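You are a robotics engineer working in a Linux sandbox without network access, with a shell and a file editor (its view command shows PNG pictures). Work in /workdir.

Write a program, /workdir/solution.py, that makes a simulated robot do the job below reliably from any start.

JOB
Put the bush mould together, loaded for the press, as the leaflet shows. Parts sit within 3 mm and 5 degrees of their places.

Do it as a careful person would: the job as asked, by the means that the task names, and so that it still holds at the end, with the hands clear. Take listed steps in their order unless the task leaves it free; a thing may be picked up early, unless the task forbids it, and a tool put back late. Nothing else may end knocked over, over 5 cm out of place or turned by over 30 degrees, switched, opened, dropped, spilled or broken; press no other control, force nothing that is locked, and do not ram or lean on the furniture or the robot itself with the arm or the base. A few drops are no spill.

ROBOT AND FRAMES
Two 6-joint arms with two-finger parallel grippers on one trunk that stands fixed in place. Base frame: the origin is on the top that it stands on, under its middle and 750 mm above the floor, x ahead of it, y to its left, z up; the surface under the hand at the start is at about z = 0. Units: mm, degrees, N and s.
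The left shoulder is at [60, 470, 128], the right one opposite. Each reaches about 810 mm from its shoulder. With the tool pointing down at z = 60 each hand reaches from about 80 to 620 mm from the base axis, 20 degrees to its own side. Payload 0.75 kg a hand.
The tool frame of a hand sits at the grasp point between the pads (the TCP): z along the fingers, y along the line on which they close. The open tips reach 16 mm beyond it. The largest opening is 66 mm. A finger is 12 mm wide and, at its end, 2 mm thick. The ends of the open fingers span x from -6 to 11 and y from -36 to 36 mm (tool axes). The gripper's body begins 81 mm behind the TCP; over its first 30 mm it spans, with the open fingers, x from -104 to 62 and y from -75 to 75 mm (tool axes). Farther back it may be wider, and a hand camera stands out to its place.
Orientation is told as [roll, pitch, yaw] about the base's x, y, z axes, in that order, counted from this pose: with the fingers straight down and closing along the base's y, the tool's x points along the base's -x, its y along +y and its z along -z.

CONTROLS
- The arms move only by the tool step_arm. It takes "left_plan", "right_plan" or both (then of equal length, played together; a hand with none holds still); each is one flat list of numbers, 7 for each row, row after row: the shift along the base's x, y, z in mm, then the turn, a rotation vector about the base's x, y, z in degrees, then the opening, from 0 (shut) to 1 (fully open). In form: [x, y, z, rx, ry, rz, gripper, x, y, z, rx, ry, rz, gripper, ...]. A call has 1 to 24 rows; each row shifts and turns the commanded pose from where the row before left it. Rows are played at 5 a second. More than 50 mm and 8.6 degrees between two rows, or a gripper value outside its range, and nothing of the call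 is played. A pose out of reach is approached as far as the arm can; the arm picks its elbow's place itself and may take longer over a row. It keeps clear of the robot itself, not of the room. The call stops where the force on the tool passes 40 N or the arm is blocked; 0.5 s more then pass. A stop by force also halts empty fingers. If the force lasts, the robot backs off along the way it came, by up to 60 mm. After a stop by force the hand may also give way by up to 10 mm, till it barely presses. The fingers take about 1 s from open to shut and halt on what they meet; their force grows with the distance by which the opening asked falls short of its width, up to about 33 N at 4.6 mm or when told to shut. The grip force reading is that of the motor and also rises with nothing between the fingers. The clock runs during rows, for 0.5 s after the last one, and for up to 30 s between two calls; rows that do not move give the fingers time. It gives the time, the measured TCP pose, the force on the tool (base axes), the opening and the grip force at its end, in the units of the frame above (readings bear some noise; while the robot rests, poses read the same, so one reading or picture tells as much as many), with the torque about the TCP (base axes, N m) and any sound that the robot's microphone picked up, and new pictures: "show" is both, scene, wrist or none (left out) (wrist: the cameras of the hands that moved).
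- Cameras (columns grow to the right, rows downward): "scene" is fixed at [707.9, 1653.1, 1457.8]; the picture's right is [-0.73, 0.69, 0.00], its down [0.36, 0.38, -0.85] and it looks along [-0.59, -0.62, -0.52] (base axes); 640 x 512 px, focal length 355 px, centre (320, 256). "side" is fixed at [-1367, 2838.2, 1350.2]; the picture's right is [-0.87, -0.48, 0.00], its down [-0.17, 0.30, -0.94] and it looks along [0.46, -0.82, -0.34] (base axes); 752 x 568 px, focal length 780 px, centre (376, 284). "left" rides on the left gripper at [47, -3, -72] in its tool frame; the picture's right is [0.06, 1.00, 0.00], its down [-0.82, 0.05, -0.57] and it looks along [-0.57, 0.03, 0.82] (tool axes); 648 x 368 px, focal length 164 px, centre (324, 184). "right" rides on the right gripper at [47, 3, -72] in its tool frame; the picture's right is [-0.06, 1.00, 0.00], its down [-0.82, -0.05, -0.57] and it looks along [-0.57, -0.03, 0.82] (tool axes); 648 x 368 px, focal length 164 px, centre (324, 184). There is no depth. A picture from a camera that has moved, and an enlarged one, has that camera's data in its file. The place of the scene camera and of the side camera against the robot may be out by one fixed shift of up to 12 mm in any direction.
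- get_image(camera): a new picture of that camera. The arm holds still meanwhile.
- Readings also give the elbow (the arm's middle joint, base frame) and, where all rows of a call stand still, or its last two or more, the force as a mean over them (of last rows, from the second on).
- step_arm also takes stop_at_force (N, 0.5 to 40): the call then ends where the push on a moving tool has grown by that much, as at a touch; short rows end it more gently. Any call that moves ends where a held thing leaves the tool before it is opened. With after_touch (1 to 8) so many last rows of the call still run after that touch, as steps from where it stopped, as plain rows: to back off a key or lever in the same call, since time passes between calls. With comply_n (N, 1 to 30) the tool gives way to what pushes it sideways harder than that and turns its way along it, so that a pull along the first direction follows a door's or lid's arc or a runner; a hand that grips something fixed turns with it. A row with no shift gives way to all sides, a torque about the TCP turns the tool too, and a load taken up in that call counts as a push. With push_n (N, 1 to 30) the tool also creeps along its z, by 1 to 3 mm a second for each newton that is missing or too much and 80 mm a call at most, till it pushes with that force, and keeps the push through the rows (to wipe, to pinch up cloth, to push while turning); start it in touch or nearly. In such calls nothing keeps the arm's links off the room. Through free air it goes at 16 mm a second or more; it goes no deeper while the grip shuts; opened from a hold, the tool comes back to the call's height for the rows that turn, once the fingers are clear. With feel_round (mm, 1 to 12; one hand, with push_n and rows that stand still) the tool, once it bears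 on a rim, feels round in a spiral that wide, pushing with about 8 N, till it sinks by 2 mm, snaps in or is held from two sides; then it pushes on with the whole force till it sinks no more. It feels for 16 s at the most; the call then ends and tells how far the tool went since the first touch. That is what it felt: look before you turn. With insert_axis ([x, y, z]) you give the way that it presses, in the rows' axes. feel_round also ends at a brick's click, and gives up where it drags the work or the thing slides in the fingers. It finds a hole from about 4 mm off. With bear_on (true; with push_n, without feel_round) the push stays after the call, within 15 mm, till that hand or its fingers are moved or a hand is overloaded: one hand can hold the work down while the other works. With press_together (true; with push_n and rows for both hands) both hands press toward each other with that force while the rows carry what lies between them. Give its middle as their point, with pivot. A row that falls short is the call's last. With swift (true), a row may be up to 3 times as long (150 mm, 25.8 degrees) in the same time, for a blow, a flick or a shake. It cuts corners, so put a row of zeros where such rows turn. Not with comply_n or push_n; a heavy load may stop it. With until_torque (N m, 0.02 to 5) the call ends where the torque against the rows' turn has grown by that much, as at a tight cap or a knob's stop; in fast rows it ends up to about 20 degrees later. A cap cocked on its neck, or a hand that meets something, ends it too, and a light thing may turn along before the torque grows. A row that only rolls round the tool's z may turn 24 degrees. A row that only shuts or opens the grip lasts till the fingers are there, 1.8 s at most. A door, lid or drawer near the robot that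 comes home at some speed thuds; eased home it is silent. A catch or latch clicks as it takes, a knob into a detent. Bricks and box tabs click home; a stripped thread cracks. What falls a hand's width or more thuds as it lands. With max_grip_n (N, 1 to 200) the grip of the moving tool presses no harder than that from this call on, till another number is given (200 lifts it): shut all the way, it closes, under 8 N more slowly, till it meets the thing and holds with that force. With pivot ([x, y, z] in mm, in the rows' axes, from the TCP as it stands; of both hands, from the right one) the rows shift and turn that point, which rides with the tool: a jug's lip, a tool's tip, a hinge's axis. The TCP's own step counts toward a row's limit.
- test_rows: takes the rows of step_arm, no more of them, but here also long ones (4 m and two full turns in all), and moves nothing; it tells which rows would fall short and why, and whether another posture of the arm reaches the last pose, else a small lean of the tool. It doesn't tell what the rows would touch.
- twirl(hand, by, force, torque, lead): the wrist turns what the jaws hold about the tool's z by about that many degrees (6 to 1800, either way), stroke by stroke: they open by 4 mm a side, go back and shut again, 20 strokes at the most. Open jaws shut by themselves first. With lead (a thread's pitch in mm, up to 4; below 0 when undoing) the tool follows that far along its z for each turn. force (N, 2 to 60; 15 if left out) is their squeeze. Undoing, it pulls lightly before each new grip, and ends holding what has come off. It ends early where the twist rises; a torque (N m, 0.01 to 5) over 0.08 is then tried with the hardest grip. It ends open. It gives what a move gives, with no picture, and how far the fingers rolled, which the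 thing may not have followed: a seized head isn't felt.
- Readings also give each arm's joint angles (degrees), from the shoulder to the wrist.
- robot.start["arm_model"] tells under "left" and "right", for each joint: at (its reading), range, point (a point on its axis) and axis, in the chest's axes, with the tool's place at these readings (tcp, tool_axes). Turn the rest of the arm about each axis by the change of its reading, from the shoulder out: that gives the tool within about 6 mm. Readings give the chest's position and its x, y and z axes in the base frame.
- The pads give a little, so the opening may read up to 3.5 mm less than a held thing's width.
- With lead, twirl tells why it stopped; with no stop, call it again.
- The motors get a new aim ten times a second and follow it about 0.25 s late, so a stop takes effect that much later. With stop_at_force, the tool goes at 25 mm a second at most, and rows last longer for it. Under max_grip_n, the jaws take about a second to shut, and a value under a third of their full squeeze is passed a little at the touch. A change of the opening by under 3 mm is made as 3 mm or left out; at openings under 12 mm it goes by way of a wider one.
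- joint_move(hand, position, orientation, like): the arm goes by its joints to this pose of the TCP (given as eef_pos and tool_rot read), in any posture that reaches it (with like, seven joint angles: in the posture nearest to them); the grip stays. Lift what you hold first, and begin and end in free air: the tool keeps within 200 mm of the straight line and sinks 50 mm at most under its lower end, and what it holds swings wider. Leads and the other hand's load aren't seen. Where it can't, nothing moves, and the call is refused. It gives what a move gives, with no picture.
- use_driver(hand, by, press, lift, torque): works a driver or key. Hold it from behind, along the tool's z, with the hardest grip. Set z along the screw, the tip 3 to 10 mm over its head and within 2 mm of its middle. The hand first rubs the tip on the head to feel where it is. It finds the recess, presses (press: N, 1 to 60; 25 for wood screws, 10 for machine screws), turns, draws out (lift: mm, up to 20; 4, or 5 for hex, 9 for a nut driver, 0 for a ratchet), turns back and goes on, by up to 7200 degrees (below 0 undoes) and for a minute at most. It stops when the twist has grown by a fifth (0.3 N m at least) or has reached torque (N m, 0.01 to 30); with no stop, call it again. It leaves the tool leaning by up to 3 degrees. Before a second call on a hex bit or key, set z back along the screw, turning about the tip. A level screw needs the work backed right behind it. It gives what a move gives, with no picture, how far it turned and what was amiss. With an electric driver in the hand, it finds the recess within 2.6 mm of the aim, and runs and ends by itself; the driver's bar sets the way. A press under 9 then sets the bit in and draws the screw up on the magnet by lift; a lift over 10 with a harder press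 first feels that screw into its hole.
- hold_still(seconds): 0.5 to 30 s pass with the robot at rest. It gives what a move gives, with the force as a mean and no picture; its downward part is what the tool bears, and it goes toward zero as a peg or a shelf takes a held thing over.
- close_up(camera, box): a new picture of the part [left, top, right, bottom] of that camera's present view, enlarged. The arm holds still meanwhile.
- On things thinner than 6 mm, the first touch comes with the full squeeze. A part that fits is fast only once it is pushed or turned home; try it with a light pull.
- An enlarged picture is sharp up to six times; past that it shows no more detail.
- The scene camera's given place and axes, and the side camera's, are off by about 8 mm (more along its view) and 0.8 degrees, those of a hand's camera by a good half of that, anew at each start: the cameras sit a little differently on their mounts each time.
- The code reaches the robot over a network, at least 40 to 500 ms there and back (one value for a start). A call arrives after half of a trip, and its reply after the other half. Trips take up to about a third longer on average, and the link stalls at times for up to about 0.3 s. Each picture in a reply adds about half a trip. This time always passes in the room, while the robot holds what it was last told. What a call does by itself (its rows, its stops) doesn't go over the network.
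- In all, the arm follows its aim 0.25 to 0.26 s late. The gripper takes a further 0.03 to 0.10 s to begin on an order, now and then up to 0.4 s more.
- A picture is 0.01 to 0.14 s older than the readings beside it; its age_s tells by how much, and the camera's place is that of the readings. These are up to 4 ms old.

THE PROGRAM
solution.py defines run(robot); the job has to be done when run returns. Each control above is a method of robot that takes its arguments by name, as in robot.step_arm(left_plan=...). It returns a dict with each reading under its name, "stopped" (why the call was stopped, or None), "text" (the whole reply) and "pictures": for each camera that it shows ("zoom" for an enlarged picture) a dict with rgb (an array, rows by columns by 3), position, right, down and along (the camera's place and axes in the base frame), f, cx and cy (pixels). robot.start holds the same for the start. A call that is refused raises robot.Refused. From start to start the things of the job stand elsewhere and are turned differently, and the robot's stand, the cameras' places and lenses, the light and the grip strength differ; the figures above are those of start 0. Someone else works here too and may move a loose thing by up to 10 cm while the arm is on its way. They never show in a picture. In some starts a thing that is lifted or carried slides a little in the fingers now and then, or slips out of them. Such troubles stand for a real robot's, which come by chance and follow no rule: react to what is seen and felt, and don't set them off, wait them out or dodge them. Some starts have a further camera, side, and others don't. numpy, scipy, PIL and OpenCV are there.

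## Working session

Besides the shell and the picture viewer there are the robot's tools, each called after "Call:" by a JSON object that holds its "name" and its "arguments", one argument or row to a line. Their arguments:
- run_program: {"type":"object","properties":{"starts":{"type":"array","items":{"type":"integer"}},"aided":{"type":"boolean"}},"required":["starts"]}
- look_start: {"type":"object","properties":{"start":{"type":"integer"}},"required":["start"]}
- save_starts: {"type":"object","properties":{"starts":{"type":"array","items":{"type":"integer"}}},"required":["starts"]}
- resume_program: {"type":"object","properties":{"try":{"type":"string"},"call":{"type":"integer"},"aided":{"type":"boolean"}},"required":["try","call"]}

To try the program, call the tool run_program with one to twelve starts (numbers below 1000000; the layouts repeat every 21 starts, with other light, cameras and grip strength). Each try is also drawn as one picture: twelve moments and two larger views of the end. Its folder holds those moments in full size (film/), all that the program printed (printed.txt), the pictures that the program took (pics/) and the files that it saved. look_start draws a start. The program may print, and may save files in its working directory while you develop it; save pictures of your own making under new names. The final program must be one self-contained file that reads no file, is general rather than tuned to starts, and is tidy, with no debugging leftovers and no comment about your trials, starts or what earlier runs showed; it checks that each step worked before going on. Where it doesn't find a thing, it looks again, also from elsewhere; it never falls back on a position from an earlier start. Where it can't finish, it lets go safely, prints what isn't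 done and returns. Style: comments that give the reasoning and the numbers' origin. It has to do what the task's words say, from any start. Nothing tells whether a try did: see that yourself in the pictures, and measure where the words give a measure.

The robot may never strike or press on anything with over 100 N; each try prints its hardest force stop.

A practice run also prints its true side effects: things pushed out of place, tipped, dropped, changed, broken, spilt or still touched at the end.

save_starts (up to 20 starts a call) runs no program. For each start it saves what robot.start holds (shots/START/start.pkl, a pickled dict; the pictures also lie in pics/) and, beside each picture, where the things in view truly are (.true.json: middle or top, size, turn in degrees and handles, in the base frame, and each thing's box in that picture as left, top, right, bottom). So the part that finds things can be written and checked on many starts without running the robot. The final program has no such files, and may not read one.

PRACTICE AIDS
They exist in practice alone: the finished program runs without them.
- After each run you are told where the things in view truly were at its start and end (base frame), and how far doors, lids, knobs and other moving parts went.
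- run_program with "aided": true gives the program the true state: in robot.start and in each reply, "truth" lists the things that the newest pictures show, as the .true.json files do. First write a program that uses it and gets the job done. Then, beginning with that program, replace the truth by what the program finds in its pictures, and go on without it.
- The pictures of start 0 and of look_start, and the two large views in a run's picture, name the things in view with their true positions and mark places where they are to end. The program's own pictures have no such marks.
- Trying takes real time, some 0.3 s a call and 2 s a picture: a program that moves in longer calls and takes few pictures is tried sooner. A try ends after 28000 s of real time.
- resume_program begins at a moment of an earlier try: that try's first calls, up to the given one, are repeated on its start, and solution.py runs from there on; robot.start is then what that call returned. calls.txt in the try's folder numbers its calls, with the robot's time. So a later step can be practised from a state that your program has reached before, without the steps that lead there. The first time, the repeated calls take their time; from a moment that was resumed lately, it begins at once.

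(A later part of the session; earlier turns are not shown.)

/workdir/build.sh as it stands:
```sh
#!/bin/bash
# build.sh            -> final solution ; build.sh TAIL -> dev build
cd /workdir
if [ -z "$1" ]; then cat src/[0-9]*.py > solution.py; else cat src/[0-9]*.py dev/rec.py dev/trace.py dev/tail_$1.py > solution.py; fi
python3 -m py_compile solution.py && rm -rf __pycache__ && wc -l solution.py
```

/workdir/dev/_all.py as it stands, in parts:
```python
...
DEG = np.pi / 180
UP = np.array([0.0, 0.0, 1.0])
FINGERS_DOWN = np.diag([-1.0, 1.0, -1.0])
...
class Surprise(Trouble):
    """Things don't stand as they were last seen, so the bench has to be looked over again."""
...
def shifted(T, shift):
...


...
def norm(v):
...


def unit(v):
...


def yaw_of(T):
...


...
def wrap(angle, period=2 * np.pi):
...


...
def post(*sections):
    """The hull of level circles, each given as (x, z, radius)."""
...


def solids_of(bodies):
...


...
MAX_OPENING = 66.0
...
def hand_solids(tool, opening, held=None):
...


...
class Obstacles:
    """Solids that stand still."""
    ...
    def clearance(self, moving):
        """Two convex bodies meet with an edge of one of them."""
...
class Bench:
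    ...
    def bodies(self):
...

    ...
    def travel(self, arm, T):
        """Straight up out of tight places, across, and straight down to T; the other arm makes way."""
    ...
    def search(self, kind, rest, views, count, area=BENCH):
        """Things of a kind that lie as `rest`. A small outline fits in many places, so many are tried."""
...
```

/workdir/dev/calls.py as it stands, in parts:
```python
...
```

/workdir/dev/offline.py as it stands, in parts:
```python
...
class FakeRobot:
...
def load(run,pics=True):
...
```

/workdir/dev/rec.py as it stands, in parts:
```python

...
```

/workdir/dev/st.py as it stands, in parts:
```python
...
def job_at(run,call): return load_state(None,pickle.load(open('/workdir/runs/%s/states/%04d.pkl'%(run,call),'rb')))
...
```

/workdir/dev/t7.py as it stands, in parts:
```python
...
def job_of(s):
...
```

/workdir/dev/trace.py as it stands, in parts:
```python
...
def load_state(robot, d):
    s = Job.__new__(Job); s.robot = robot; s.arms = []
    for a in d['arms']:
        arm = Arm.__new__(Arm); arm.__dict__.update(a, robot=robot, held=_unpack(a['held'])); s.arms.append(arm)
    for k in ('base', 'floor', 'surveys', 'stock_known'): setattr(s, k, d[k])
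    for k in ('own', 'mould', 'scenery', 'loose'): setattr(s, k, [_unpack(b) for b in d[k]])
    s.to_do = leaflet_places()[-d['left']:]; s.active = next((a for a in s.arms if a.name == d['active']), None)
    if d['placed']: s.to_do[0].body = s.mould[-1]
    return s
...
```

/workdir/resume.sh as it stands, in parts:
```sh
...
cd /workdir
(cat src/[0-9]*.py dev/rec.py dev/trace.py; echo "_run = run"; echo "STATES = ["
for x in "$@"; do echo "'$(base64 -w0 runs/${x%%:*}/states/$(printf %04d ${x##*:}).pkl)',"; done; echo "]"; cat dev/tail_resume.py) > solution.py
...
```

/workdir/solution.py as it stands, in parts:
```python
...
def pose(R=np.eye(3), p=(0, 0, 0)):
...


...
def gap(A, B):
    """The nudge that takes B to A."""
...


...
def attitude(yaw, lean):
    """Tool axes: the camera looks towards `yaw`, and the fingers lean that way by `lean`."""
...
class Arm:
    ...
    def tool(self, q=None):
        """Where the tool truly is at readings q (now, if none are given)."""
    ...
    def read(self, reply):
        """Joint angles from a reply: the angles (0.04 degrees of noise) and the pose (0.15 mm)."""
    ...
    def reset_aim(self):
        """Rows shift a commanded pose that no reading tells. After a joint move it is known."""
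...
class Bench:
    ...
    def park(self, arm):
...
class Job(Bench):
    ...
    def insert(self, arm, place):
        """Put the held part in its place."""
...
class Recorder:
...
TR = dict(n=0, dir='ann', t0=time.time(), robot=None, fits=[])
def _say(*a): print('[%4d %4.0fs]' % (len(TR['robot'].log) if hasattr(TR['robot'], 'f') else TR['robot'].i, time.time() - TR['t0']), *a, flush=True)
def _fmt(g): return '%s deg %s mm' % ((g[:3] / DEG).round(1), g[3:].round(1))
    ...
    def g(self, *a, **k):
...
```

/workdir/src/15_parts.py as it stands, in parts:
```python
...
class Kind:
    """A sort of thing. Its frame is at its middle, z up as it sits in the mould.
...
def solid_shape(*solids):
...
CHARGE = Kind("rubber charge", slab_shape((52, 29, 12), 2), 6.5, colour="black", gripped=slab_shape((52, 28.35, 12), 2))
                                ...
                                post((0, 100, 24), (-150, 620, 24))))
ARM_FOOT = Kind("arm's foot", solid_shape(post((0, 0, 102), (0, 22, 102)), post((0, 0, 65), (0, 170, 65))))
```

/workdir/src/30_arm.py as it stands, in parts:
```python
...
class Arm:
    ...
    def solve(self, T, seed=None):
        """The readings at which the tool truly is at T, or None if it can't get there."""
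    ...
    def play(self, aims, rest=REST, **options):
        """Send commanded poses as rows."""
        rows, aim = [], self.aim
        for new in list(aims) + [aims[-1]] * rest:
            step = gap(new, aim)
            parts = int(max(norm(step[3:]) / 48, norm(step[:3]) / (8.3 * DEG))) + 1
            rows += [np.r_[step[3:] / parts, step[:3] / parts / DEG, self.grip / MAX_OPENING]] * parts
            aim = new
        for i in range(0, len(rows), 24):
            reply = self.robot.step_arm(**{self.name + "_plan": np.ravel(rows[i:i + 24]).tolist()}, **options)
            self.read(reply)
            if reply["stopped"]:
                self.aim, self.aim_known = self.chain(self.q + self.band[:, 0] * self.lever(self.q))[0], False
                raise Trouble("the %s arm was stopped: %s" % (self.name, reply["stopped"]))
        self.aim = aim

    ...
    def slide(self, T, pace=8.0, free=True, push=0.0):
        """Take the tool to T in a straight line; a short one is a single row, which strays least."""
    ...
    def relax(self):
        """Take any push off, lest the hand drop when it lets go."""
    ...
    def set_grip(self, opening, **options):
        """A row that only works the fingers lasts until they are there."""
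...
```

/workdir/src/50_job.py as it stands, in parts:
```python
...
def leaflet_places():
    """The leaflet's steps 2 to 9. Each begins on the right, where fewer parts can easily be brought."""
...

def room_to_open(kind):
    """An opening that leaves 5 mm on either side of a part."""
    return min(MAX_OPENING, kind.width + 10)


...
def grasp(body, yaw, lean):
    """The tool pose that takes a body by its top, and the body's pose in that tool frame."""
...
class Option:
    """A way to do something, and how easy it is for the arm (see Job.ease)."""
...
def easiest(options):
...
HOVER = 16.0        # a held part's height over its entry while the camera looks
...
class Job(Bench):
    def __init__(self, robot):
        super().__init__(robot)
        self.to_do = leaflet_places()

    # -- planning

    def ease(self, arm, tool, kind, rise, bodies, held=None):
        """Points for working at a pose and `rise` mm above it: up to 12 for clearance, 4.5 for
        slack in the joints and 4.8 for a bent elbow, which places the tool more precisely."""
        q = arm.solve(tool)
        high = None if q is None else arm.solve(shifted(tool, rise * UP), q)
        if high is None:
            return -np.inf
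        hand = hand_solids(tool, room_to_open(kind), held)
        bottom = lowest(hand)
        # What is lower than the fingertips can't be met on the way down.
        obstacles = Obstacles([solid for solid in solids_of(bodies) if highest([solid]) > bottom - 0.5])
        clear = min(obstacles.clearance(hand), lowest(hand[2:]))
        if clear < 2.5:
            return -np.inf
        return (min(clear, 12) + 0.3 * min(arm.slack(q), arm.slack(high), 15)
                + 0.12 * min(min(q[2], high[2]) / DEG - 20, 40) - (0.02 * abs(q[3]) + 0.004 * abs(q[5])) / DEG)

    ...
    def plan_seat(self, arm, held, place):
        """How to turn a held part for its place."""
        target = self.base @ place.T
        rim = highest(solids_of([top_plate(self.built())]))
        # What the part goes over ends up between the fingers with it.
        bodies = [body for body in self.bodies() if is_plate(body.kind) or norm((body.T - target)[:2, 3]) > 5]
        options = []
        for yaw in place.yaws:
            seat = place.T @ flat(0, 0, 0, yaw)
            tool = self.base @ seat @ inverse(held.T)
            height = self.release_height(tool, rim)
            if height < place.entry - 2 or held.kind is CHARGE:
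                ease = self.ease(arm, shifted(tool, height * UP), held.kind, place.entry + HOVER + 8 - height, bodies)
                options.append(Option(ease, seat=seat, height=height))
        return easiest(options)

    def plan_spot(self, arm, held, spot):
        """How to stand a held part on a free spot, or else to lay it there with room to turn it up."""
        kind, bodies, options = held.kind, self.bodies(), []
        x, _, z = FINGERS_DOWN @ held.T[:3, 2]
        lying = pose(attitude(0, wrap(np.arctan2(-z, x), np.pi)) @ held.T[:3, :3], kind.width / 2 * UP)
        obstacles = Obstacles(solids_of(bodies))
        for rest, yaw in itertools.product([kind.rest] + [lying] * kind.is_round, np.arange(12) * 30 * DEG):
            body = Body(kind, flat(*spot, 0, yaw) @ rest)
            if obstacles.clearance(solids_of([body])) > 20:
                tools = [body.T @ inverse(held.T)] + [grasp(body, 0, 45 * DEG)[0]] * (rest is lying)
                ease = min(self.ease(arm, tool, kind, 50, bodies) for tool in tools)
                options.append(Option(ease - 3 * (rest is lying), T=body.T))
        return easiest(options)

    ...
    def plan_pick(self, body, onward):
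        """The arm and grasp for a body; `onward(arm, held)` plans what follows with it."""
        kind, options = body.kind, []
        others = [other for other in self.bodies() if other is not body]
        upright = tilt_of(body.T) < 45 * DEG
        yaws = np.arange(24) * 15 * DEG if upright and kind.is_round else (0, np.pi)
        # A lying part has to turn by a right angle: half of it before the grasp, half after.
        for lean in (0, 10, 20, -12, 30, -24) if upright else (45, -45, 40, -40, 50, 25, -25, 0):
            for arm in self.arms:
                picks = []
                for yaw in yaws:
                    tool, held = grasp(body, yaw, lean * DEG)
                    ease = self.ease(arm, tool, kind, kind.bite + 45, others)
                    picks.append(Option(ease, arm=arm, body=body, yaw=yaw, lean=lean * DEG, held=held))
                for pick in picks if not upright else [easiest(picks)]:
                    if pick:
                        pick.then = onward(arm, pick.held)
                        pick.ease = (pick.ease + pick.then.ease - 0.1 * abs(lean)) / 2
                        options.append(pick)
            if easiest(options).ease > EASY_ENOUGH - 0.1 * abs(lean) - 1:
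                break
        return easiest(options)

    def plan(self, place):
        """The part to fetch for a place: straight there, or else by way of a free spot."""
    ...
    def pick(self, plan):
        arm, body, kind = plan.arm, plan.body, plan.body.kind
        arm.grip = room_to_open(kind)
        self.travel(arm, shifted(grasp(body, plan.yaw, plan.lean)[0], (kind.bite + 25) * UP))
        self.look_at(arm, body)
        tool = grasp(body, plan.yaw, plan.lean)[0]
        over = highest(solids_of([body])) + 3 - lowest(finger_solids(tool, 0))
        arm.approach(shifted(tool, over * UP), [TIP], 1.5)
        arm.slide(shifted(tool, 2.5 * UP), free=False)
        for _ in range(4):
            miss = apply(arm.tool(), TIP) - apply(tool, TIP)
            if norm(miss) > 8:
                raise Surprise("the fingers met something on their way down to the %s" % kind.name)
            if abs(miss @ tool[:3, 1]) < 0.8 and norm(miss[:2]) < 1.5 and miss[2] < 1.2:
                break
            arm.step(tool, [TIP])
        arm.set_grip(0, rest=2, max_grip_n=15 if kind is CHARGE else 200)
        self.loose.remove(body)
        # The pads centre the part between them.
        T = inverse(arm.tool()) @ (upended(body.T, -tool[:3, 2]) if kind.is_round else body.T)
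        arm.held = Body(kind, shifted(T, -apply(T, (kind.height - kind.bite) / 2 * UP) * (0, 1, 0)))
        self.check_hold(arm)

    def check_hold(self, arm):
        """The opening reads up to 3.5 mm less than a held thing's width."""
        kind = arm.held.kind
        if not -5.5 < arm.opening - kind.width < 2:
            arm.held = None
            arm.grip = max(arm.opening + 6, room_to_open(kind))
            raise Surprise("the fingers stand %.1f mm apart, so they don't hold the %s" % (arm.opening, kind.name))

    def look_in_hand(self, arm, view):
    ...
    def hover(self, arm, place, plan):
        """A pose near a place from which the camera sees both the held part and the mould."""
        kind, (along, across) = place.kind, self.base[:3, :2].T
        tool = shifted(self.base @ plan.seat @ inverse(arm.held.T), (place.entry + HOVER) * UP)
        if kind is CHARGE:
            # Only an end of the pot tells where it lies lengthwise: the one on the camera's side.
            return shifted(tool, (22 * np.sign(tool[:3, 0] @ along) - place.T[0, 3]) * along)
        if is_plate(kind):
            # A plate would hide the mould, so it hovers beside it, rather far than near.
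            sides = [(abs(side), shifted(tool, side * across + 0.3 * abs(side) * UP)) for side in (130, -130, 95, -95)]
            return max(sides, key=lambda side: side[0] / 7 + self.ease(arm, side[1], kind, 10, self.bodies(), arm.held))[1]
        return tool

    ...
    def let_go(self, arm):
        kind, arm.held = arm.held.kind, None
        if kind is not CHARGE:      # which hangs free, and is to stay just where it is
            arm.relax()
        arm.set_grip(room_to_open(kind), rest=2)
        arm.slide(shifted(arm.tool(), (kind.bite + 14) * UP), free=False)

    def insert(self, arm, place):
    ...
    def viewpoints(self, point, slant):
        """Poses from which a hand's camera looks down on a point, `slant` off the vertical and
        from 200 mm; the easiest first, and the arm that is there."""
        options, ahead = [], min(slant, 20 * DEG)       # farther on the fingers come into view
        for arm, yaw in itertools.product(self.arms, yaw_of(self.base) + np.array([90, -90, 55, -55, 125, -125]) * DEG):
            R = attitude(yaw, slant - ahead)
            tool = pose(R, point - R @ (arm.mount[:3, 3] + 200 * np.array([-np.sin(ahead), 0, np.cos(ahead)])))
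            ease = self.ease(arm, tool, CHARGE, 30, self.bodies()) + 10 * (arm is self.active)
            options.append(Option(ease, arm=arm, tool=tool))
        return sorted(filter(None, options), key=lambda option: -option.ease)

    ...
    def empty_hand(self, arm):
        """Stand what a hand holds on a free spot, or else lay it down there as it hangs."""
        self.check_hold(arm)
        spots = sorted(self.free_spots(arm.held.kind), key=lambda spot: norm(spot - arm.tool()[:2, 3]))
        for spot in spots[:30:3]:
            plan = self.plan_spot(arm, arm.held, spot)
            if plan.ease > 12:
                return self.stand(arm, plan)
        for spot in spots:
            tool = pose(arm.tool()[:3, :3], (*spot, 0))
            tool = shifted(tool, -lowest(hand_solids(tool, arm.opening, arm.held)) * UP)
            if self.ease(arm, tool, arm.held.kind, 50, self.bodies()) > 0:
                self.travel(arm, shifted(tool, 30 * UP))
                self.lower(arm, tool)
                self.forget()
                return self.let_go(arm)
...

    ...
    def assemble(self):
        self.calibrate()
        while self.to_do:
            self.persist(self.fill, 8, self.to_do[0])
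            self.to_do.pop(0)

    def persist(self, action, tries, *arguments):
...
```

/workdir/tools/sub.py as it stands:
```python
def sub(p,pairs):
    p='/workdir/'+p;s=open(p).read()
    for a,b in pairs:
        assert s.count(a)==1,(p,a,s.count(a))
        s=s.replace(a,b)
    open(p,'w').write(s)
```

```bash
cd /workdir/dev && python3 calls.py 018_start5 350 357; python3 calls.py 018_start5 380 390; python3 - <<'EOF'
from st import *
start,log=load('018_start5',False)
for i in (351,352,354,382,383,384): print(i+1,log[i][2]['text'][:420].replace('\n',' | '),'\n')
j=job_at('018_start5',351);p=j.plan(j.to_do[0]);T=grasp(p.body,p.yaw,p.lean)[0];print(T,p.arm.solve(T)/DEG,p.arm.solve(shifted(T,32*UP))/DEG,p.arm.limits/DEG)
EOF
```

```text
351 close_up
352 l rows 24 cmd [-239.   311.2 -142.7] went [-237.5  312.8 -114.1] dq [ 31.5 -65.7  98.9   0.7 -33.3 -20.8] F [-0.3, 0.2, 2.4] open 38.6 
353 l rows 5 cmd [  0.6  -0.1 -13.1] went [ 0.   0.2 -0.2] dq [0. 0. 0. 0. 0. 0.] F [-0.3, 0.3, 3.0] open 38.6 
354 l rows 24 cmd [ 334.  -203.3   91.1] went [ 328.6 -199.7   82.1] dq [-43.4  43.6 -57.2 -12.8  -3.4 -56.6] F [-3.7, 4.8, -1.2] open 65.5 
355 l rows 3 cmd [ 6.4  0.3 -1.2] went [ 6.9  0.2 -1.8] dq [-0.7  0.6 -0.5  0.  -0.6 -1.1] F [-3.5, 5.1, -1.4] open 65.5 
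356 l rows 10 cmd [ 28.9 171.8  44.4] went [ 34.2 165.3  44.1] dq [-14.9 -13.2   8.7 -10.2   9.5  31.7] F [5.0, -4.1, 1.2] open 65.5 
357 close_up
381 r rows 15 cmd [123.3 -80.7  22. ] went [118.8 -80.2  19.8] dq [-45.1   2.5  -5.3  -0.7   3.5 -65. ] F [-2.6, -1.3, -3.8] open 65.9 
382 l rows 24 cmd [-192.   -35.6 -171.2] went [-189.9  -39.4 -114.2] dq [ 68.7  -8.3  26.9   0.4 -19.   62. ] F [0.0, -0.5, 2.8] open 38.6 
383 l rows 1 cmd [0. 0. 0.] went [ 0.   0.2 -0.2] dq [0. 0. 0. 0. 0. 0.] F [-0.1, -0.6, 3.6] open 38.6 
384 l rows 24 cmd [ 346.  -141.8  -22.1] went [ 340.1 -140.1  -29.8] dq [-48.   54.7 -46.5 -17.2 -11.7 -41.3] F [-4.1, 5.0, -0.7] open 65.5 
385 l rows 16 cmd [-10.7 -69.5 120. ] went [ -5.5 -72.5 113.7] dq [  5.5  -6.8 -11.2   3.4   1.6 -14.9] F [4.1, -4.9, 0.1] open 65.5 
386 close_up
387 close_up
388 l rows 9 cmd [-11.5   2.9  -8.9] went [-12.7   3.7  -2.8] dq [ -4.   12.3 -19.5  12.2  28.2  -4.8] F [-5.6, 6.4, -2.4] open 65.5 
389 l rows 10 cmd [ 32.3 168.9  14. ] went [ 32.8 164.3  12.2] dq [-11.6 -26.   34.  -18.6 -22.6  30.5] F [4.8, -4.2, 2.2] open 65.5 
390 close_up
352 time_s: 1112.4 | left_eef_pos: [31.2, 326.8, 75.6] | left_tool_rot: [0.2, 4.6, -8.7] | left_contact_force: [-0.3, 0.2, 2.4] | left_wrist_torque: [0.18, -0.04, -0.05] | left_opening: 38.6 | left_grasp_force: 0.0 | left_joint angles: [95.1, -34.6, 0.0, 151.2, 5.2, 64.0, 84.0] | left_elbow: [71.0, 590.9, 408.9] | left hand out of reach, approached as far as the arm can: row 24 (row 24: the arm would meet the robot's body; short by 7.0 mm 

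353 time_s: 1113.3 | left_eef_pos: [31.2, 327.0, 75.4] | left_tool_rot: [0.2, 4.6, -8.7] | left_contact_force: [-0.3, 0.3, 3.0] | left_wrist_torque: [0.15, -0.08, -0.04] | left_opening: 38.6 | left_grasp_force: 0.1 | left_joint angles: [95.1, -34.6, 0.0, 151.2, 5.2, 64.0, 84.0] | left_elbow: [71.0, 590.9, 408.9] | left hand out of reach, approached as far as the arm can: row 1 (row 1: the arm would meet the robot's body; short by 7.0 mm a 

355 time_s: 1120.3 | left_eef_pos: [366.7, 127.5, 155.7] | left_tool_rot: [-0.7, -18.3, -27.4] | left_contact_force: [-3.5, 5.1, -1.4] | left_mean force: [-3.85, 4.94, -0.87] | left_wrist_torque: [0.08, 0.16, 0.03] | left_opening: 65.5 | left_grasp_force: 0.1 | left_joint angles: [51.0, 9.6, 0.0, 93.5, -7.6, 60.0, 26.3] | left_elbow: [128.1, 385.1, 413.9] | right_eef_pos: [223.4, -380.2, 219.5] | right_tool_rot: [0.9, 1.3, -1.3] | right_contact 

383 time_s: 1175.1 | left_eef_pos: [33.3, 335.1, 107.7] | left_tool_rot: [0.3, 4.7, -8.6] | left_contact_force: [-0.1, -0.6, 3.6] | left_mean force: [-0.41, -0.45, 3.04] | left_wrist_torque: [0.17, -0.05, 0.0] | left_opening: 38.6 | left_grasp_force: 0.1 | left_joint angles: [94.4, -40.1, 0.0, 147.4, 4.9, 73.4, 84.2] | left_elbow: [71.1, 617.0, 396.0] | right_eef_pos: [224.6, -378.2, 220.5] | right_tool_rot: [0.5, 1.8, -1.2] | right_contact_for 

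384 time_s: 1180.7 | left_eef_pos: [373.4, 195.0, 77.9] | left_tool_rot: [6.6, -9.2, -9.6] | left_contact_force: [-4.1, 5.0, -0.7] | left_mean force: [-4.53, 4.44, -0.36] | left_wrist_torque: [-0.12, -0.02, 0.05] | left_opening: 65.5 | left_grasp_force: 0.0 | left_joint angles: [46.4, 14.6, 0.0, 100.9, -12.3, 61.7, 42.9] | left_elbow: [152.0, 373.0, 403.0] | right_eef_pos: [224.9, -378.0, 220.9] | right_tool_rot: [0.5, 1.8, -1.2] | right_contac 

385 time_s: 1184.7 | left_eef_pos: [367.9, 122.5, 191.6] | left_tool_rot: [-1.0, -21.0, -26.3] | left_contact_force: [4.1, -4.9, 0.1] | left_mean force: [4.56, -5.89, 1.12] | left_wrist_torque: [0.1, -0.01, -0.01] | left_opening: 65.5 | left_grasp_force: 0.0 | left_joint angles: [51.9, 7.8, 0.0, 89.7, -8.9, 63.3, 28.0] | left_elbow: [122.0, 391.7, 417.0] | right_eef_pos: [225.2, -378.1, 221.0] | right_tool_rot: [0.5, 1.8, -1.2] | right_contact_ 

[[ -0.99   0.12  -0.    42.82]
 [  0.12   0.99  -0.   321.29]
 [ -0.    -0.    -1.    19.97]
 [  0.     0.     0.     1.  ]] [ 94.87 -24.98 158.07   4.91  47.76  84.35] [ 94.86 -31.41 154.34   4.9   57.93  84.36] [[ -60.  -58.   16. -100.   20. -171.]
 [ 150.   66.  166.  100.  122.  171.]]
```

```bash
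cd /workdir && python3 - <<'EOF'
import sys;sys.path.insert(0,'dev')
from offline import *
start,log=load('018_start5',False)
for i in (351,352): t=log[i][2]['text'];print(t[t.index('left hand out'):],'\n',log[i][2]['stopped'],[k for k in log[i][2]])
EOF
cat > dev/tail_guard.py <<'EOF'
def run(robot):
    job = Job(robot); rng = np.random.default_rng(1); out = []
    for arm in job.arms: arm.reset_aim(); job.park(arm)
    for n in range(520):
        arm = job.arms[n % 2]
        if n < 360:
            centre = arm.shoulder[:2]; th = arm.side * rng.uniform(-115, 10) * DEG; ds = np.linspace(270, 94, 23)
        else:
            centre = np.zeros(2); th = arm.side * rng.uniform(-40, 110) * DEG; ds = np.linspace(230, 54, 23)
        R = attitude(rng.uniform(-np.pi, np.pi), rng.choice([0, 0, 0, 10, 20, -12, 30, -24, 45]) * DEG); z = rng.choice([20, 30, 60, 100, 160])
        Ts = [pose(R, np.r_[centre + d * np.array([np.cos(th), np.sin(th)]), z]) for d in ds]
        q = arm.solve(Ts[0])
        if q is None: continue
        # turn the way the joints would
        mid = arm.tool((q + arm.q) / 2)
        rows = [gap(b, a) for a, b in zip([arm.aim, mid] + Ts, [mid] + Ts)]
        plan = np.ravel([np.r_[g[3:], g[:3] / DEG, 0.6] for g in rows]).tolist()
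        try: t = robot.test_rows(**{arm.name + '_plan': plan})['text']
        except robot.Refused as e: t = 'REFUSED ' + str(e)
        out.append((arm.name, n < 360, Ts, t))
        if len(out) < 8: print(t)
    pickle.dump((robot.start, out), open('guard.pkl', 'wb'))
EOF
./build.sh guard; sed -i 's/^def run(robot):\n    job = Job(robot); rng/&/' solution.py; python3 - <<'EOF'
s=open('/workdir/solution.py').read()
s=s.replace("def _say(*a): print(","def _say(*a): return\ndef _say2(*a): print(")
open('/workdir/solution.py','w').write(s)
EOF
```

```text
left hand out of reach, approached as far as the arm can: row 24 (row 24: the arm would meet the robot's body; short by 7.0 mm and 0.0 degrees)
right_eef_pos: [223.5, -380.2, 219.4]
right_tool_rot: [0.9, 1.3, -1.3]
right_contact_force: [0.9, -0.2, 0.0]
right_wrist_torque: [-0.02, -0.02, -0.01]
right_opening: 65.9
right_grasp_force: 0.0
right_joint angles: [27.3, -32.5, 0.0, 121.4, 1.4, 91.9, 28.6]
right_elbow: [-39.0, -520.9, 413.1]
left joints allow a turn about the tool's z of: [0.0, 0.0]
chest position: [-0.2, 0.1, 128.0]
chest axes: [[1.0, 0.0, 0.0], [0.0, 1.0, 0.0], [0.0, 0.0, 1.0]]
head pan, tilt: [0.4, 63.2] 
 None ['stopped', 'text', 'time_s', 'left_eef_pos', 'left_tool_rot', 'left_contact_force', 'left_wrist_torque', 'left_opening', 'left_grasp_force', 'left_joint angles', 'left_elbow', 'left hand out of reach, approached as far as the arm can', 'right_eef_pos', 'right_tool_rot', 'right_contact_force', 'right_wrist_torque', 'right_opening', 'right_grasp_force', 'right_joint angles', 'right_elbow', "left joints allow a turn about the tool's z of", 'chest position', 'chest axes', 'head pan, tilt', 'truth', 'pictures']
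left hand out of reach, approached as far as the arm can: row 1 (row 1: the arm would meet the robot's body; short by 7.0 mm and 0.0 degrees)
right_eef_pos: [223.5, -380.2, 219.4]
right_tool_rot: [0.9, 1.3, -1.3]
right_contact_force: [1.2, 1.2, 0.1]
right_wrist_torque: [0.02, -0.01, 0.0]
right_opening: 65.9
right_grasp_force: 0.0
right_joint angles: [27.3, -32.5, 0.0, 121.4, 1.4, 91.9, 28.6]
right_elbow: [-39.0, -520.9, 413.1]
left joints allow a turn about the tool's z of: [0.0, 0.0]
chest position: [-0.2, 0.1, 128.0]
chest axes: [[1.0, 0.0, 0.0], [0.0, 1.0, 0.0], [0.0, 0.0, 1.0]]
head pan, tilt: [0.4, 63.2] 
 None ['stopped', 'text', 'time_s', 'left_eef_pos', 'left_tool_rot', 'left_contact_force', 'left_wrist_torque', 'left_opening', 'left_grasp_force', 'left_joint angles', 'left_elbow', 'left hand out of reach, approached as far as the arm can', 'right_eef_pos', 'right_tool_rot', 'right_contact_force', 'right_wrist_torque', 'right_opening', 'right_grasp_force', 'right_joint angles', 'right_elbow', "left joints allow a turn about the tool's z of", 'chest position', 'chest axes', 'head pan, tilt', 'truth', 'pictures']
1871 solution.py
```

Call:
{"name": "run_program", "arguments": {
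  "starts": [5],
  "aided": true
}}

```text
start 5: the program ran to its end; ended at 126 s after 470 calls; force stops 0; side effects: none; picture: runs/019_start5/film.png
truly, at the start (base frame, mm): mould base middle [253.0, 15.0, 12.0], turned -80.0 degrees; guide pin middle [401.0, 129.0, 50.0], turned -98.0 degrees; guide pin middle [374.0, -78.0, 50.0], turned -98.0 degrees; core pin middle [138.0, 38.0, 20.0], turned -85.0 degrees; inner tube middle [247.0, 179.0, 12.0], turned -112.0 degrees; outer shell middle [92.0, 253.0, 12.0], turned -21.0 degrees; core pin middle [316.0, 209.0, 20.0], turned 167.0 degrees; inner tube middle [294.0, 354.0, 12.0], turned 122.0 degrees; outer shell middle [402.0, 247.0, 12.0], turned -98.0 degrees; core pin middle [513.0, -276.0, 20.0], turned -139.0 degrees; inner tube middle [272.0, 223.0, 12.0], turned -98.0 degrees; outer shell middle [259.0, 285.0, 12.0], turned 79.0 degrees; cavity plate middle [98.0, -190.0, 12.0], turned -107.0 degrees; pot plate middle [239.0, -270.0, 10.0], turned -70.0 degrees; rubber charge middle [37.0, 320.0, 6.0], turned 173.0 degrees; rubber charge middle [90.0, 163.0, 6.0], turned 103.0 degrees
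truly, at the end (base frame, mm): mould base middle [253.0, 15.0, 12.0], turned -80.0 degrees; guide pin middle [401.0, 129.0, 50.0], turned -98.0 degrees; guide pin middle [374.0, -78.0, 50.0], turned -98.0 degrees; core pin middle [138.0, 38.0, 20.0], turned -85.0 degrees; inner tube middle [247.0, 179.0, 12.0], turned -112.0 degrees; outer shell middle [92.0, 253.0, 12.0], turned -21.0 degrees; core pin middle [316.0, 209.0, 20.0], turned 167.0 degrees; inner tube middle [294.0, 354.0, 12.0], turned 122.0 degrees; outer shell middle [402.0, 247.0, 12.0], turned -98.0 degrees; core pin middle [513.0, -276.0, 20.0], turned -139.0 degrees; inner tube middle [272.0, 223.0, 12.0], turned -98.0 degrees; outer shell middle [259.0, 285.0, 12.0], turned 79.0 degrees; cavity plate middle [98.0, -190.0, 12.0], turned -107.0 degrees; pot plate middle [239.0, -270.0, 10.0], turned -70.0 degrees; rubber charge middle [37.0, 320.0, 6.0], turned 173.0 degrees; rubber charge middle [90.0, 163.0, 6.0], turned 103.0 degrees
left hand would fall short: row 16, 17, 18, 19, 20, 21, 22, 23, 24 (row 16: the arm would meet the robot's body; short by 10.0 mm and 0.0 degrees; no clear posture reaches the last pose from here)
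right hand would fall short: row 16, 17, 18, 19, 20, 21, 22, 23, 24 (row 16: the arm would meet the robot's body; short by 4.0 mm and 0.0 degrees; no clear posture reaches the last pose from here)
left hand would fall short: row 19, 20, 21, 22, 23, 24 (row 19: the arm would meet the robot's body; short by 5.0 mm and 0.0 degrees; no clear posture reaches the last pose from here)
right hand would fall short: row 20, 21, 22, 23, 24 (row 20: the arm would meet the robot's body; short by 8.0 mm and 0.0 degrees; no clear posture reaches the last pose from here)
left hand would fall short: row 22, 23, 24 (row 22: the arm would meet the robot's body; short by 7.0 mm and 0.0 degrees; no clear posture reaches the last pose from here)
every row is in reach
left hand would fall short: row 16, 17, 18, 19, 20, 21, 22, 23, 24 (row 16: the arm would meet the robot's body; short by 7.0 mm and 0.0 degrees; no clear posture reaches the last pose from here)
```

```bash
cd /workdir/dev && cat > an29.py <<'EOF'
from offline import *
import re,collections
start,out=pickle.load(open('/workdir/runs/019_start5/guard.pkl','rb'))
j=Job(FakeRobot(start));arms={a.name:a for a in j.arms}
print(collections.Counter(re.sub(r'[\d.]+|(, )','',t)[:130] for _,_,_,t in out).most_common(12))
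B=[]
for name,foot,Ts,t in out:
    m=re.search(r"\(row (\d+): the arm would meet the robot's body; short by ([\d.]+)",t)
    if not m or int(m[1])<3: continue
    k=int(m[1])-2;d=unit(Ts[0][:3,3]-Ts[1][:3,3]);T=shifted(Ts[k],d*float(m[2]));B.append((name,foot,T))
pickle.dump(B,open('/tmp/B.pkl','wb'))
for foot in(True,False):
    rows=[]
    for name,f,T in B:
        if f!=foot: continue
        arm=arms[name];c=arm.shoulder[:2] if foot else np.zeros(2);r=T[:2,3]-c
        rel=wrap(yaw_of(T@pose(FINGERS_DOWN))-np.arctan2(r[1],r[0]))/DEG;lean=np.arcsin(T[2,0])/DEG
        q=arm.solve(T)
        rows.append((round(lean),round(T[2,3]),round(abs(rel)),round(norm(r)),round(Obstacles(solids_of(j.own)).clearance(hand_solids(T,39.6))),None if q is None else round(q[2]/DEG)))
    print(foot,len(rows));print(' '.join(str(r).replace(' ','') for r in sorted(rows) if r[0]==0))
    print('clear percentiles',np.percentile([r[4] for r in rows],[0,10,50,90,100]),'of solvable',np.percentile([r[4] for r in rows if r[5]],[0,10,50,90,100]))
EOF
python3 an29.py
```

```text
[("left hand would fall short: row  (row : the arm would meet the robot's body; short by  mm and  degrees; no clear posture reaches t", 189), ("right hand would fall short: row  (row : the arm would meet the robot's body; short by  mm and  degrees; no clear posture reaches ", 181), ('every row is in reach', 90), ('left hand would fall short: row  (row : joint  at its end ( is at the shoulder); short by  mm and  degrees; no clear posture reach', 2), ('right hand would fall short: row  (row : joint  at its end ( is at the shoulder); short by  mm and  degrees; no clear posture reac', 2), ("right hand would fall short: row  (row : the arm would meet the robot's body; short by  mm and  degrees; another posture of the ar", 1),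 ("left hand would fall short: row  (row : the arm can't take that pose from this posture; short by  mm and  degrees; another posture", 1)]
True 265
(0,20,38,170,25,154) (0,20,40,174,25,153) (0,20,43,172,25,154) (0,20,50,172,25,154) (0,20,61,178,25,153) (0,20,67,172,25,154) (0,20,69,171,25,154) (0,20,76,174,25,153) (0,20,78,180,25,152) (0,20,88,178,25,153) (0,20,95,175,25,153) (0,20,95,176,25,153) (0,20,117,180,25,152) (0,20,122,182,25,152) (0,20,128,167,19,155) (0,20,142,168,18,154) (0,20,146,161,8,156) (0,20,147,168,13,154) (0,20,157,154,-12,157) (0,20,158,154,-13,157) (0,30,15,137,9,159) (0,30,26,161,25,155) (0,30,48,179,25,151) (0,30,62,169,25,153) (0,30,101,171,25,153) (0,30,102,174,25,152) (0,30,105,178,25,152) (0,30,106,182,25,151) (0,30,124,173,21,153) (0,30,131,162,20,154) (0,30,138,172,25,153) (0,30,141,168,19,153) (0,30,143,168,15,153) (0,30,147,157,3,155) (0,30,151,149,-10,157) (0,30,153,162,0,154) (0,30,154,160,-4,155) (0,30,160,153,-15,156) (0,30,165,146,-24,157) (0,30,171,144,-25,157) (0,60,1,127,1,156) (0,60,2,128,1,156) (0,60,5,126,0,156) (0,60,7,124,-2,156) (0,60,13,132,5,155) (0,60,18,127,0,156) (0,60,30,151,20,153) (0,60,31,150,21,153) (0,60,31,153,24,152) (0,60,57,157,16,152) (0,60,57,159,17,151) (0,60,70,168,25,150) (0,60,74,169,25,150) (0,60,74,173,25,149) (0,60,76,165,21,150) (0,60,92,169,25,150) (0,60,114,167,16,150) (0,60,120,160,10,151) (0,60,123,166,16,150) (0,60,128,159,14,151) (0,60,133,163,19,151) (0,100,4,117,-5,151) (0,100,6,123,-4,150) (0,100,18,119,-5,151) (0,100,30,140,14,148) (0,100,45,146,16,148) (0,100,46,145,15,148) (0,100,90,145,6,148) (0,100,91,145,5,148) (0,100,92,147,7,147) (0,100,127,144,2,148) (0,100,129,141,2,148) (0,100,139,131,2,149) (0,100,141,133,6,149) (0,100,143,132,5,149) (0,100,148,120,2,151) (0,100,150,132,11,149) (0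,100,156,128,11,150) (0,100,164,108,5,152) (0,100,165,108,6,152)
clear percentiles [-38.   -5.6  20.   25.   25. ] of solvable [-38.  -4.  21.  25.  25.]
False 106
(0,20,13,85,-16,107) (0,20,51,102,3,102) (0,20,62,109,-3,108) (0,20,68,110,-5,115) (0,20,83,108,-5,85) (0,20,141,91,-3,98) (0,20,146,103,-4,113) (0,20,162,128,-13,117) (0,30,5,77,-21,84) (0,30,69,106,-8,110) (0,30,128,98,-11,77) (0,30,134,94,-5,73) (0,30,159,137,0,117) (0,30,160,105,-10,110) (0,60,4,67,-11,78) (0,60,8,64,-17,97) (0,60,8,76,-7,103) (0,60,9,66,-13,86) (0,60,51,85,-5,82) (0,60,62,91,-7,107) (0,60,66,90,-1,74) (0,60,74,92,-10,107) (0,60,85,89,-3,103) (0,60,118,90,-10,104) (0,60,142,74,-11,103) (0,60,164,103,-14,82) (0,100,50,65,-6,82) (0,100,57,68,-5,98) (0,100,83,75,-10,94) (0,100,87,75,-8,94) (0,100,163,84,-14,76) (0,100,175,109,-5,105) (0,160,18,64,-8,89) (0,160,68,58,-11,85) (0,160,83,63,-4,89) (0,160,87,65,-7,89) (0,160,143,89,-8,93) (0,160,173,76,-12,74)
clear percentiles [-29.  -16.5  -7.    3.   12. ] of solvable [-29.  -16.6  -7.    3.   12. ]
```

```bash
cd /workdir/dev && cat > an30.py <<'EOF'
from offline import *
start,out=pickle.load(open('/workdir/runs/019_start5/guard.pkl','rb'))
j=Job(FakeRobot(start));arms={a.name:a for a in j.arms}
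print([a.points for a in j.arms][0])
B=[(arms[n],T) for n,f,T in pickle.load(open('/tmp/B.pkl','rb')) if f]
Ts=np.array([shifted(T,-np.r_[a.points[0,:2],0]) for a,T in B])
def res(x,K):
    S=x[:4*K].reshape(K,4);S=np.vstack([S,S*(1,-1,1,1)]);R0,slope,top=x[4*K:]
    P=np.einsum('nij,kj->nki',Ts[:,:3,:3],S[:,:3])+Ts[:,None,:3,3]
    r=np.linalg.norm(P[...,:2],axis=-1)
    d=np.hypot(np.maximum(r-(R0+slope*np.minimum(P[...,2],top)),0),np.maximum(P[...,2]-top,0))-S[:,3]
    return d.min(1)
rng=np.random.default_rng(0)
for K in(1,2,3,4):
    bestr=None
    for _ in range(25):
        x0=np.r_[np.c_[rng.uniform(-80,50,K),rng.uniform(0,70,K),rng.uniform(-150,0,K),rng.uniform(20,50,K)].ravel(),70,0,rng.uniform(100,200)]
        r=least_squares(res,x0,args=(K,),loss='soft_l1',f_scale=2,max_nfev=80)
        if bestr is None or r.cost<bestr.cost: bestr=r
    print(K,np.percentile(bestr.fun,[0,5,50,95,100]),bestr.x[:4*K].reshape(K,4).round().tolist(),bestr.x[4*K:])
EOF
python3 an30.py
```

```text
[[ 59.89 470.09  80.  ]
 [ 59.89 470.09 128.  ]
 [161.47 336.77 383.9 ]
 [278.74 182.84 434.3 ]
 [337.42 105.83 459.5 ]
 [336.32 107.23 354.8 ]]
1 [0. 0. 0. 0. 0.] [[9.0, 31.0, 12.0, -0.0]] [ 84.98  21.11 145.38]
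2 [-0. -0. -0.  0.  0.] [[-5.0, -18.0, -140.0, -0.0], [5.0, 41.0, 12.0, 0.0]] [145.1    1.05 167.8 ]
3 [-0. -0.  0.  0.  0.] [[-37.0, -4.0, -150.0, -0.0], [-2.0, -20.0, -125.0, 0.0], [11.0, 61.0, 7.0, -0.0]] [132.14   0.34 157.4 ]
4 [-0. -0. -0.  0.  0.] [[-27.0, 35.0, -13.0, -0.0], [51.0, 18.0, -155.0, -0.0], [43.0, 60.0, -12.0, 0.0], [-83.0, 26.0, -183.0, 11.0]] [167.83  -0.43 171.3 ]
```

```bash
cd /workdir/dev && python3 - <<'EOF'
s=open('an30.py').read()
s=s.replace("d=np.hypot(np.maximum(r-(R0+slope*np.minimum(P[...,2],top)),0),np.maximum(P[...,2]-top,0))-S[:,3]","d=np.hypot(r,np.maximum(P[...,2]-top,0))-(R0+slope*np.minimum(P[...,2],top))-S[:,3]")
s=s.replace("70,0,rng.uniform(100,200)]","70,0,rng.uniform(0,200)]").replace("for K in(1,2,3,4)","for K in(2,3,4,5)")
open('an30.py','w').write(s)
EOF
python3 an30.py; python3 - <<'EOF'
from offline import *
start,out=pickle.load(open('/workdir/runs/019_start5/guard.pkl','rb'))
j=Job(FakeRobot(start));arms={a.name:a for a in j.arms}
rows=[]
for n,f,T in pickle.load(open('/tmp/B.pkl','rb')):
    if not f: continue
    a=arms[n];r=T[:2,3]-a.shoulder[:2];rel=wrap(yaw_of(T@pose(FINGERS_DOWN))-np.arctan2(r[1],r[0]))/DEG;q=a.solve(T)
    if abs(T[2,0])<.01 and T[2,3]<35: rows.append((round(rel*a.side),round(T[2,3]),round(a.side*np.arctan2(r[1],r[0])/DEG),round(norm(r))))
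print(sorted(rows))
EOF
```

```text
[[ 59.89 470.09  80.  ]
 [ 59.89 470.09 128.  ]
 [161.47 336.77 383.9 ]
 [278.74 182.84 434.3 ]
 [337.42 105.83 459.5 ]
 [336.32 107.23 354.8 ]]
2 [-15.38 -10.1    0.2   10.4   62.84] [[3.0, 38.0, -5.0, 937.0], [-3.0, 30.0, -81.0, 968.0]] [-819.44    0.35   39.75]
3 [-15.42  -9.23   0.02   9.3   28.14] [[3.0, 32.0, 1.0, 43.0], [-1.0, 36.0, -54.0, 64.0], [-19.0, 0.0, -194.0, 126.0]] [77.81  0.13 48.09]
4 [-18.17  -8.93   0.02   9.86  27.78] [[11.0, 46.0, -50.0, 20.0], [-18.0, 0.0, -180.0, 87.0], [-17.0, 46.0, -50.0, 16.0], [3.0, 32.0, 4.0, 11.0]] [108.22   0.15  48.51]
5 [-15.64  -9.02   0.07   8.75  26.89] [[-1.0, 36.0, -57.0, 48.0], [3.0, 32.0, 1.0, 26.0], [-89.0, 27.0, -186.0, 51.0], [40.0, -0.0, -157.0, 53.0], [11.0, 21.0, -41.0, -6.0]] [96.35  0.09 49.65]
[(-165, 30, -34, 146), (-153, 30, -55, 162), (-151, 30, -93, 149), (-147, 20, -51, 168), (-146, 20, -12, 161), (-142, 20, -3, 168), (-122, 20, -32, 182), (-106, 30, -28, 182), (-102, 30, 10, 174), (-95, 20, -109, 176), (-88, 20, -45, 178), (-76, 20, -98, 174), (-62, 30, -69, 169), (-61, 20, -93, 178), (-43, 20, -39, 172), (-26, 30, -4, 161), (15, 30, -95, 137), (38, 20, -37, 170), (40, 20, -41, 174), (48, 30, -47, 179), (50, 20, -100, 172), (67, 20, -66, 172), (69, 20, -67, 171), (78, 20, -36, 180), (95, 20, 4, 175), (101, 30, -71, 171), (105, 30, 5, 178), (117, 20, -110, 180), (124, 30, -56, 173), (128, 20, -61, 167), (131, 30, -63, 162), (138, 30, -8, 172), (141, 30, -88, 168), (143, 30, -90, 168), (147, 30, -44, 157), (154, 30, -17, 160), (157, 20, -54, 154), (158, 20, -69, 154), (160, 30, -26, 153), (171, 30, -60, 144)]
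```

```bash
cd /workdir/dev && cat > an31.py <<'EOF'
from t7 import *
for s in range(20):
    j=job_of(s);o=[]
    for b in j.loose:
        for a in j.arms:
            r=b.T[:2,3]-a.shoulder[:2]
            if norm(r)<215: o.append('%s %s d=%.0f rel=%.0f'%(b.kind.name,b.T[:2,3],norm(r),abs(wrap(yaw_of(b.T)-np.arctan2(r[1],r[0]),np.pi))/DEG))
    print(s,len(j.loose),'; '.join(o))
EOF
python3 an31.py
```

```text
0 15 outer shell [151. 333.] d=164 rel=47
1 15 
2 15 inner tube [172. 315.] d=191 rel=37
3 15 
4 15 
5 15 rubber charge [ 37. 320.] d=152 rel=88
6 15 
7 15 
8 15 outer shell [125. 340.] d=146 rel=5
9 15 
10 15 inner tube [207. 345.] d=193 rel=20
11 15 
12 12 
13 13 outer shell [110. 321.] d=157 rel=43
14 15 outer shell [209. 335.] d=201 rel=16; rubber charge [ 97. 295.] d=179 rel=78
15 15 
16 15 rubber charge [153. 322.] d=175 rel=31
17 15 outer shell [107. 314.] d=163 rel=8
18 15 cavity plate [ 140. -288.] d=199 rel=43
19 15 
```

```bash
cd /workdir/tools && python3 - <<'EOF'
from sub import sub
sub('src/15_parts.py',[
('''ARM_FOOT = Kind("arm's foot", solid_shape(post((0, 0, 102), (0, 22, 102)), post((0, 0, 65), (0, 170, 65))))''',
'''# With the margin that the robot's own guard keeps round it, as test_rows tells it.
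ARM_FOOT = Kind("arm's foot", solid_shape(post((0, 0, 112), (0, 110, 112), (0, 145, 100), (0, 185, 76), (0, 205, 40))))'''),
])
sub('src/30_arm.py',[
('''            if reply["stopped"]:
''','''            short = [line for line in reply["text"].splitlines() if "out of reach" in line]
            if reply["stopped"] or short:
'''),
('''(self.name, reply["stopped"]))''','''(self.name, reply["stopped"] or short[0]))'''),
])
sub('src/50_job.py',[
('''def room_to_open(kind):
    """An opening that leaves 5 mm on either side of a part."""
    return min(MAX_OPENING, kind.width + 10)
''','''def span(held):
    """How wide a held part is between the fingers."""
    return held.kind.length if abs(held.T[1, 0]) > 0.7 else held.kind.width


def room_to_open(held):
    """An opening that leaves 5 mm on either side of a part."""
    return min(MAX_OPENING, span(held) + 10)
'''),
('''        self.to_do = leaflet_places()
''','''        self.to_do = leaflet_places()
        self.tried = []     # grasps for the present place: one that has failed is second choice
'''),
("def ease(self, arm, tool, kind, rise, bodies, held=None):","def ease(self, arm, tool, opening, rise, bodies, held=None):"),
("hand_solids(tool, room_to_open(kind), held)","hand_solids(tool, opening, held)"),
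('''        """How to turn a held part for its place."""
''','''        """How to turn a held part for its place."""
        if span(held) > held.kind.width + 1:    # by its ends a charge is only taken out of a tight spot
            return Option()
'''),
("ease = self.ease(arm, shifted(tool, height * UP), held.kind, place.entry + HOVER + 8 - height, bodies)",
 "ease = self.ease(arm, shifted(tool, height * UP), room_to_open(held), place.entry + HOVER + 8 - height, bodies)"),
("min(self.ease(arm, tool, kind, 50, bodies) for tool in tools)","min(self.ease(arm, tool, room_to_open(held), 50, bodies) for tool in tools)"),
("yaws = np.arange(24) * 15 * DEG if upright and kind.is_round else (0, np.pi)",
 "yaws = np.arange(0, 360, 15 if upright and kind.is_round else 90 if kind is CHARGE else 180) * DEG"),
('''                    ease = self.ease(arm, tool, kind, kind.bite + 45, others)
''','''                    ease = self.ease(arm, tool, room_to_open(held), kind.bite + 45, others)
                    ease -= 5 * sum(norm(gap(tool, T) / np.r_[[25 * DEG] * 3, 10, 10, 10]) < 1 for T in self.tried)
'''),
("for pick in picks if not upright else [easiest(picks)]:","for pick in [easiest(picks)] if upright and kind.is_round else picks:"),
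('''        arm.grip = room_to_open(kind)
        self.travel(arm, shifted(grasp(body, plan.yaw, plan.lean)[0], (kind.bite + 25) * UP))
''','''        self.tried.append(grasp(body, plan.yaw, plan.lean)[0])
        arm.grip = room_to_open(plan.held)
        self.travel(arm, shifted(self.tried[-1], (kind.bite + 25) * UP))
'''),
('''        kind = arm.held.kind
        if not -5.5 < arm.opening - kind.width < 2:
            arm.held = None
            arm.grip = max(arm.opening + 6, room_to_open(kind))
            raise Surprise("the fingers stand %.1f mm apart, so they don't hold the %s" % (arm.opening, kind.name))
''','''        held = arm.held
        if not -5.5 < arm.opening - span(held) < 2:
            arm.held, arm.grip = None, min(MAX_OPENING, max(arm.opening + 6, room_to_open(held)))
            raise Surprise("the fingers stand %.1f mm apart, so they don't hold the %s" % (arm.opening, held.kind.name))
'''),
("self.ease(arm, side[1], kind, 10, self.bodies(), arm.held)","self.ease(arm, side[1], arm.opening, 10, self.bodies(), arm.held)"),
('''        kind, arm.held = arm.held.kind, None
        if kind is not CHARGE:      # which hangs free, and is to stay just where it is
            arm.relax()
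        arm.set_grip(room_to_open(kind), rest=2)
        arm.slide(shifted(arm.tool(), (kind.bite + 14) * UP), free=False)
''','''        held, arm.held = arm.held, None
        if held.kind is not CHARGE:     # which hangs free, and is to stay just where it is
            arm.relax()
        arm.set_grip(room_to_open(held), rest=2)
        arm.slide(shifted(arm.tool(), (held.kind.bite + 14) * UP), free=False)
'''),
("self.ease(arm, tool, CHARGE, 30, self.bodies())","self.ease(arm, tool, MAX_OPENING, 30, self.bodies())"),
("if self.ease(arm, tool, arm.held.kind, 50, self.bodies()) > 0:","if self.ease(arm, tool, room_to_open(arm.held), 50, self.bodies()) > 0:"),
('''            self.to_do.pop(0)
''','''            self.to_do, self.tried = self.to_do[1:], []
'''),
])
sub('dev/trace.py',[("s = Job.__new__(Job); s.robot = robot; s.arms = []","s = Job.__new__(Job); s.robot = robot; s.arms = []; s.tried = []")])
EOF
cd ../dev && python3 - <<'EOF'
from offline import *
start,out=pickle.load(open('/workdir/runs/019_start5/guard.pkl','rb'))
j=Job(FakeRobot(start));arms={a.name:a for a in j.arms};O=Obstacles(solids_of(j.own))
for foot in(True,False):
    R=[(round(O.clearance(hand_solids(T,39.6))),round(np.arcsin(T[2,0])/DEG),T[:3,3].round().tolist()) for n,f,T in pickle.load(open('/tmp/B.pkl','rb')) if f==foot]
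    print(np.percentile([r[0] for r in R],[0,10,50,90,100]),sorted(R)[-10:])
EOF
python3 t7.py 0 5 8 13 14 16 17 18
```

```text
[-69. -38. -12.   3.  11.] [(8, -45, [72.0, 325.0, 60.0]), (8, -30, [-3.0, 332.0, 100.0]), (8, 24, [12.0, 313.0, 30.0]), (8, 24, [18.0, -325.0, 100.0]), (9, -30, [28.0, -332.0, 60.0]), (9, 24, [48.0, -332.0, 100.0]), (9, 24, [194.0, -391.0, 60.0]), (10, -45, [9.0, -335.0, 30.0]), (10, -45, [205.0, -473.0, 20.0]), (11, -45, [15.0, -334.0, 60.0])]
[-29.  -16.5  -7.    3.   12. ] [(4, -10, [60.0, -76.0, 20.0]), (5, 12, [-3.0, -87.0, 30.0]), (6, -30, [26.0, 95.0, 30.0]), (7, 12, [62.0, -67.0, 60.0]), (9, -30, [70.0, 45.0, 20.0]), (10, -45, [9.0, -86.0, 60.0]), (10, -20, [-1.0, -78.0, 60.0]), (11, 24, [81.0, 41.0, 60.0]), (12, -45, [47.0, -77.0, 60.0]), (12, -45, [84.0, -26.0, 30.0])]
0 7s [268. -50.] 
5 5s [253.  15.] rubber charge l 19/18 lean -24 [ 37. 320.] RELAY
8 7s [297. -31.] 
13 4s [250.  16.] 
14 6s [240.  20.] rubber charge l 19/21 lean 0 [ 97. 295.] RELAY
16 9s [305. -27.] 
17 5s [272.  -2.] 
18 7s [310.  -5.] 
```

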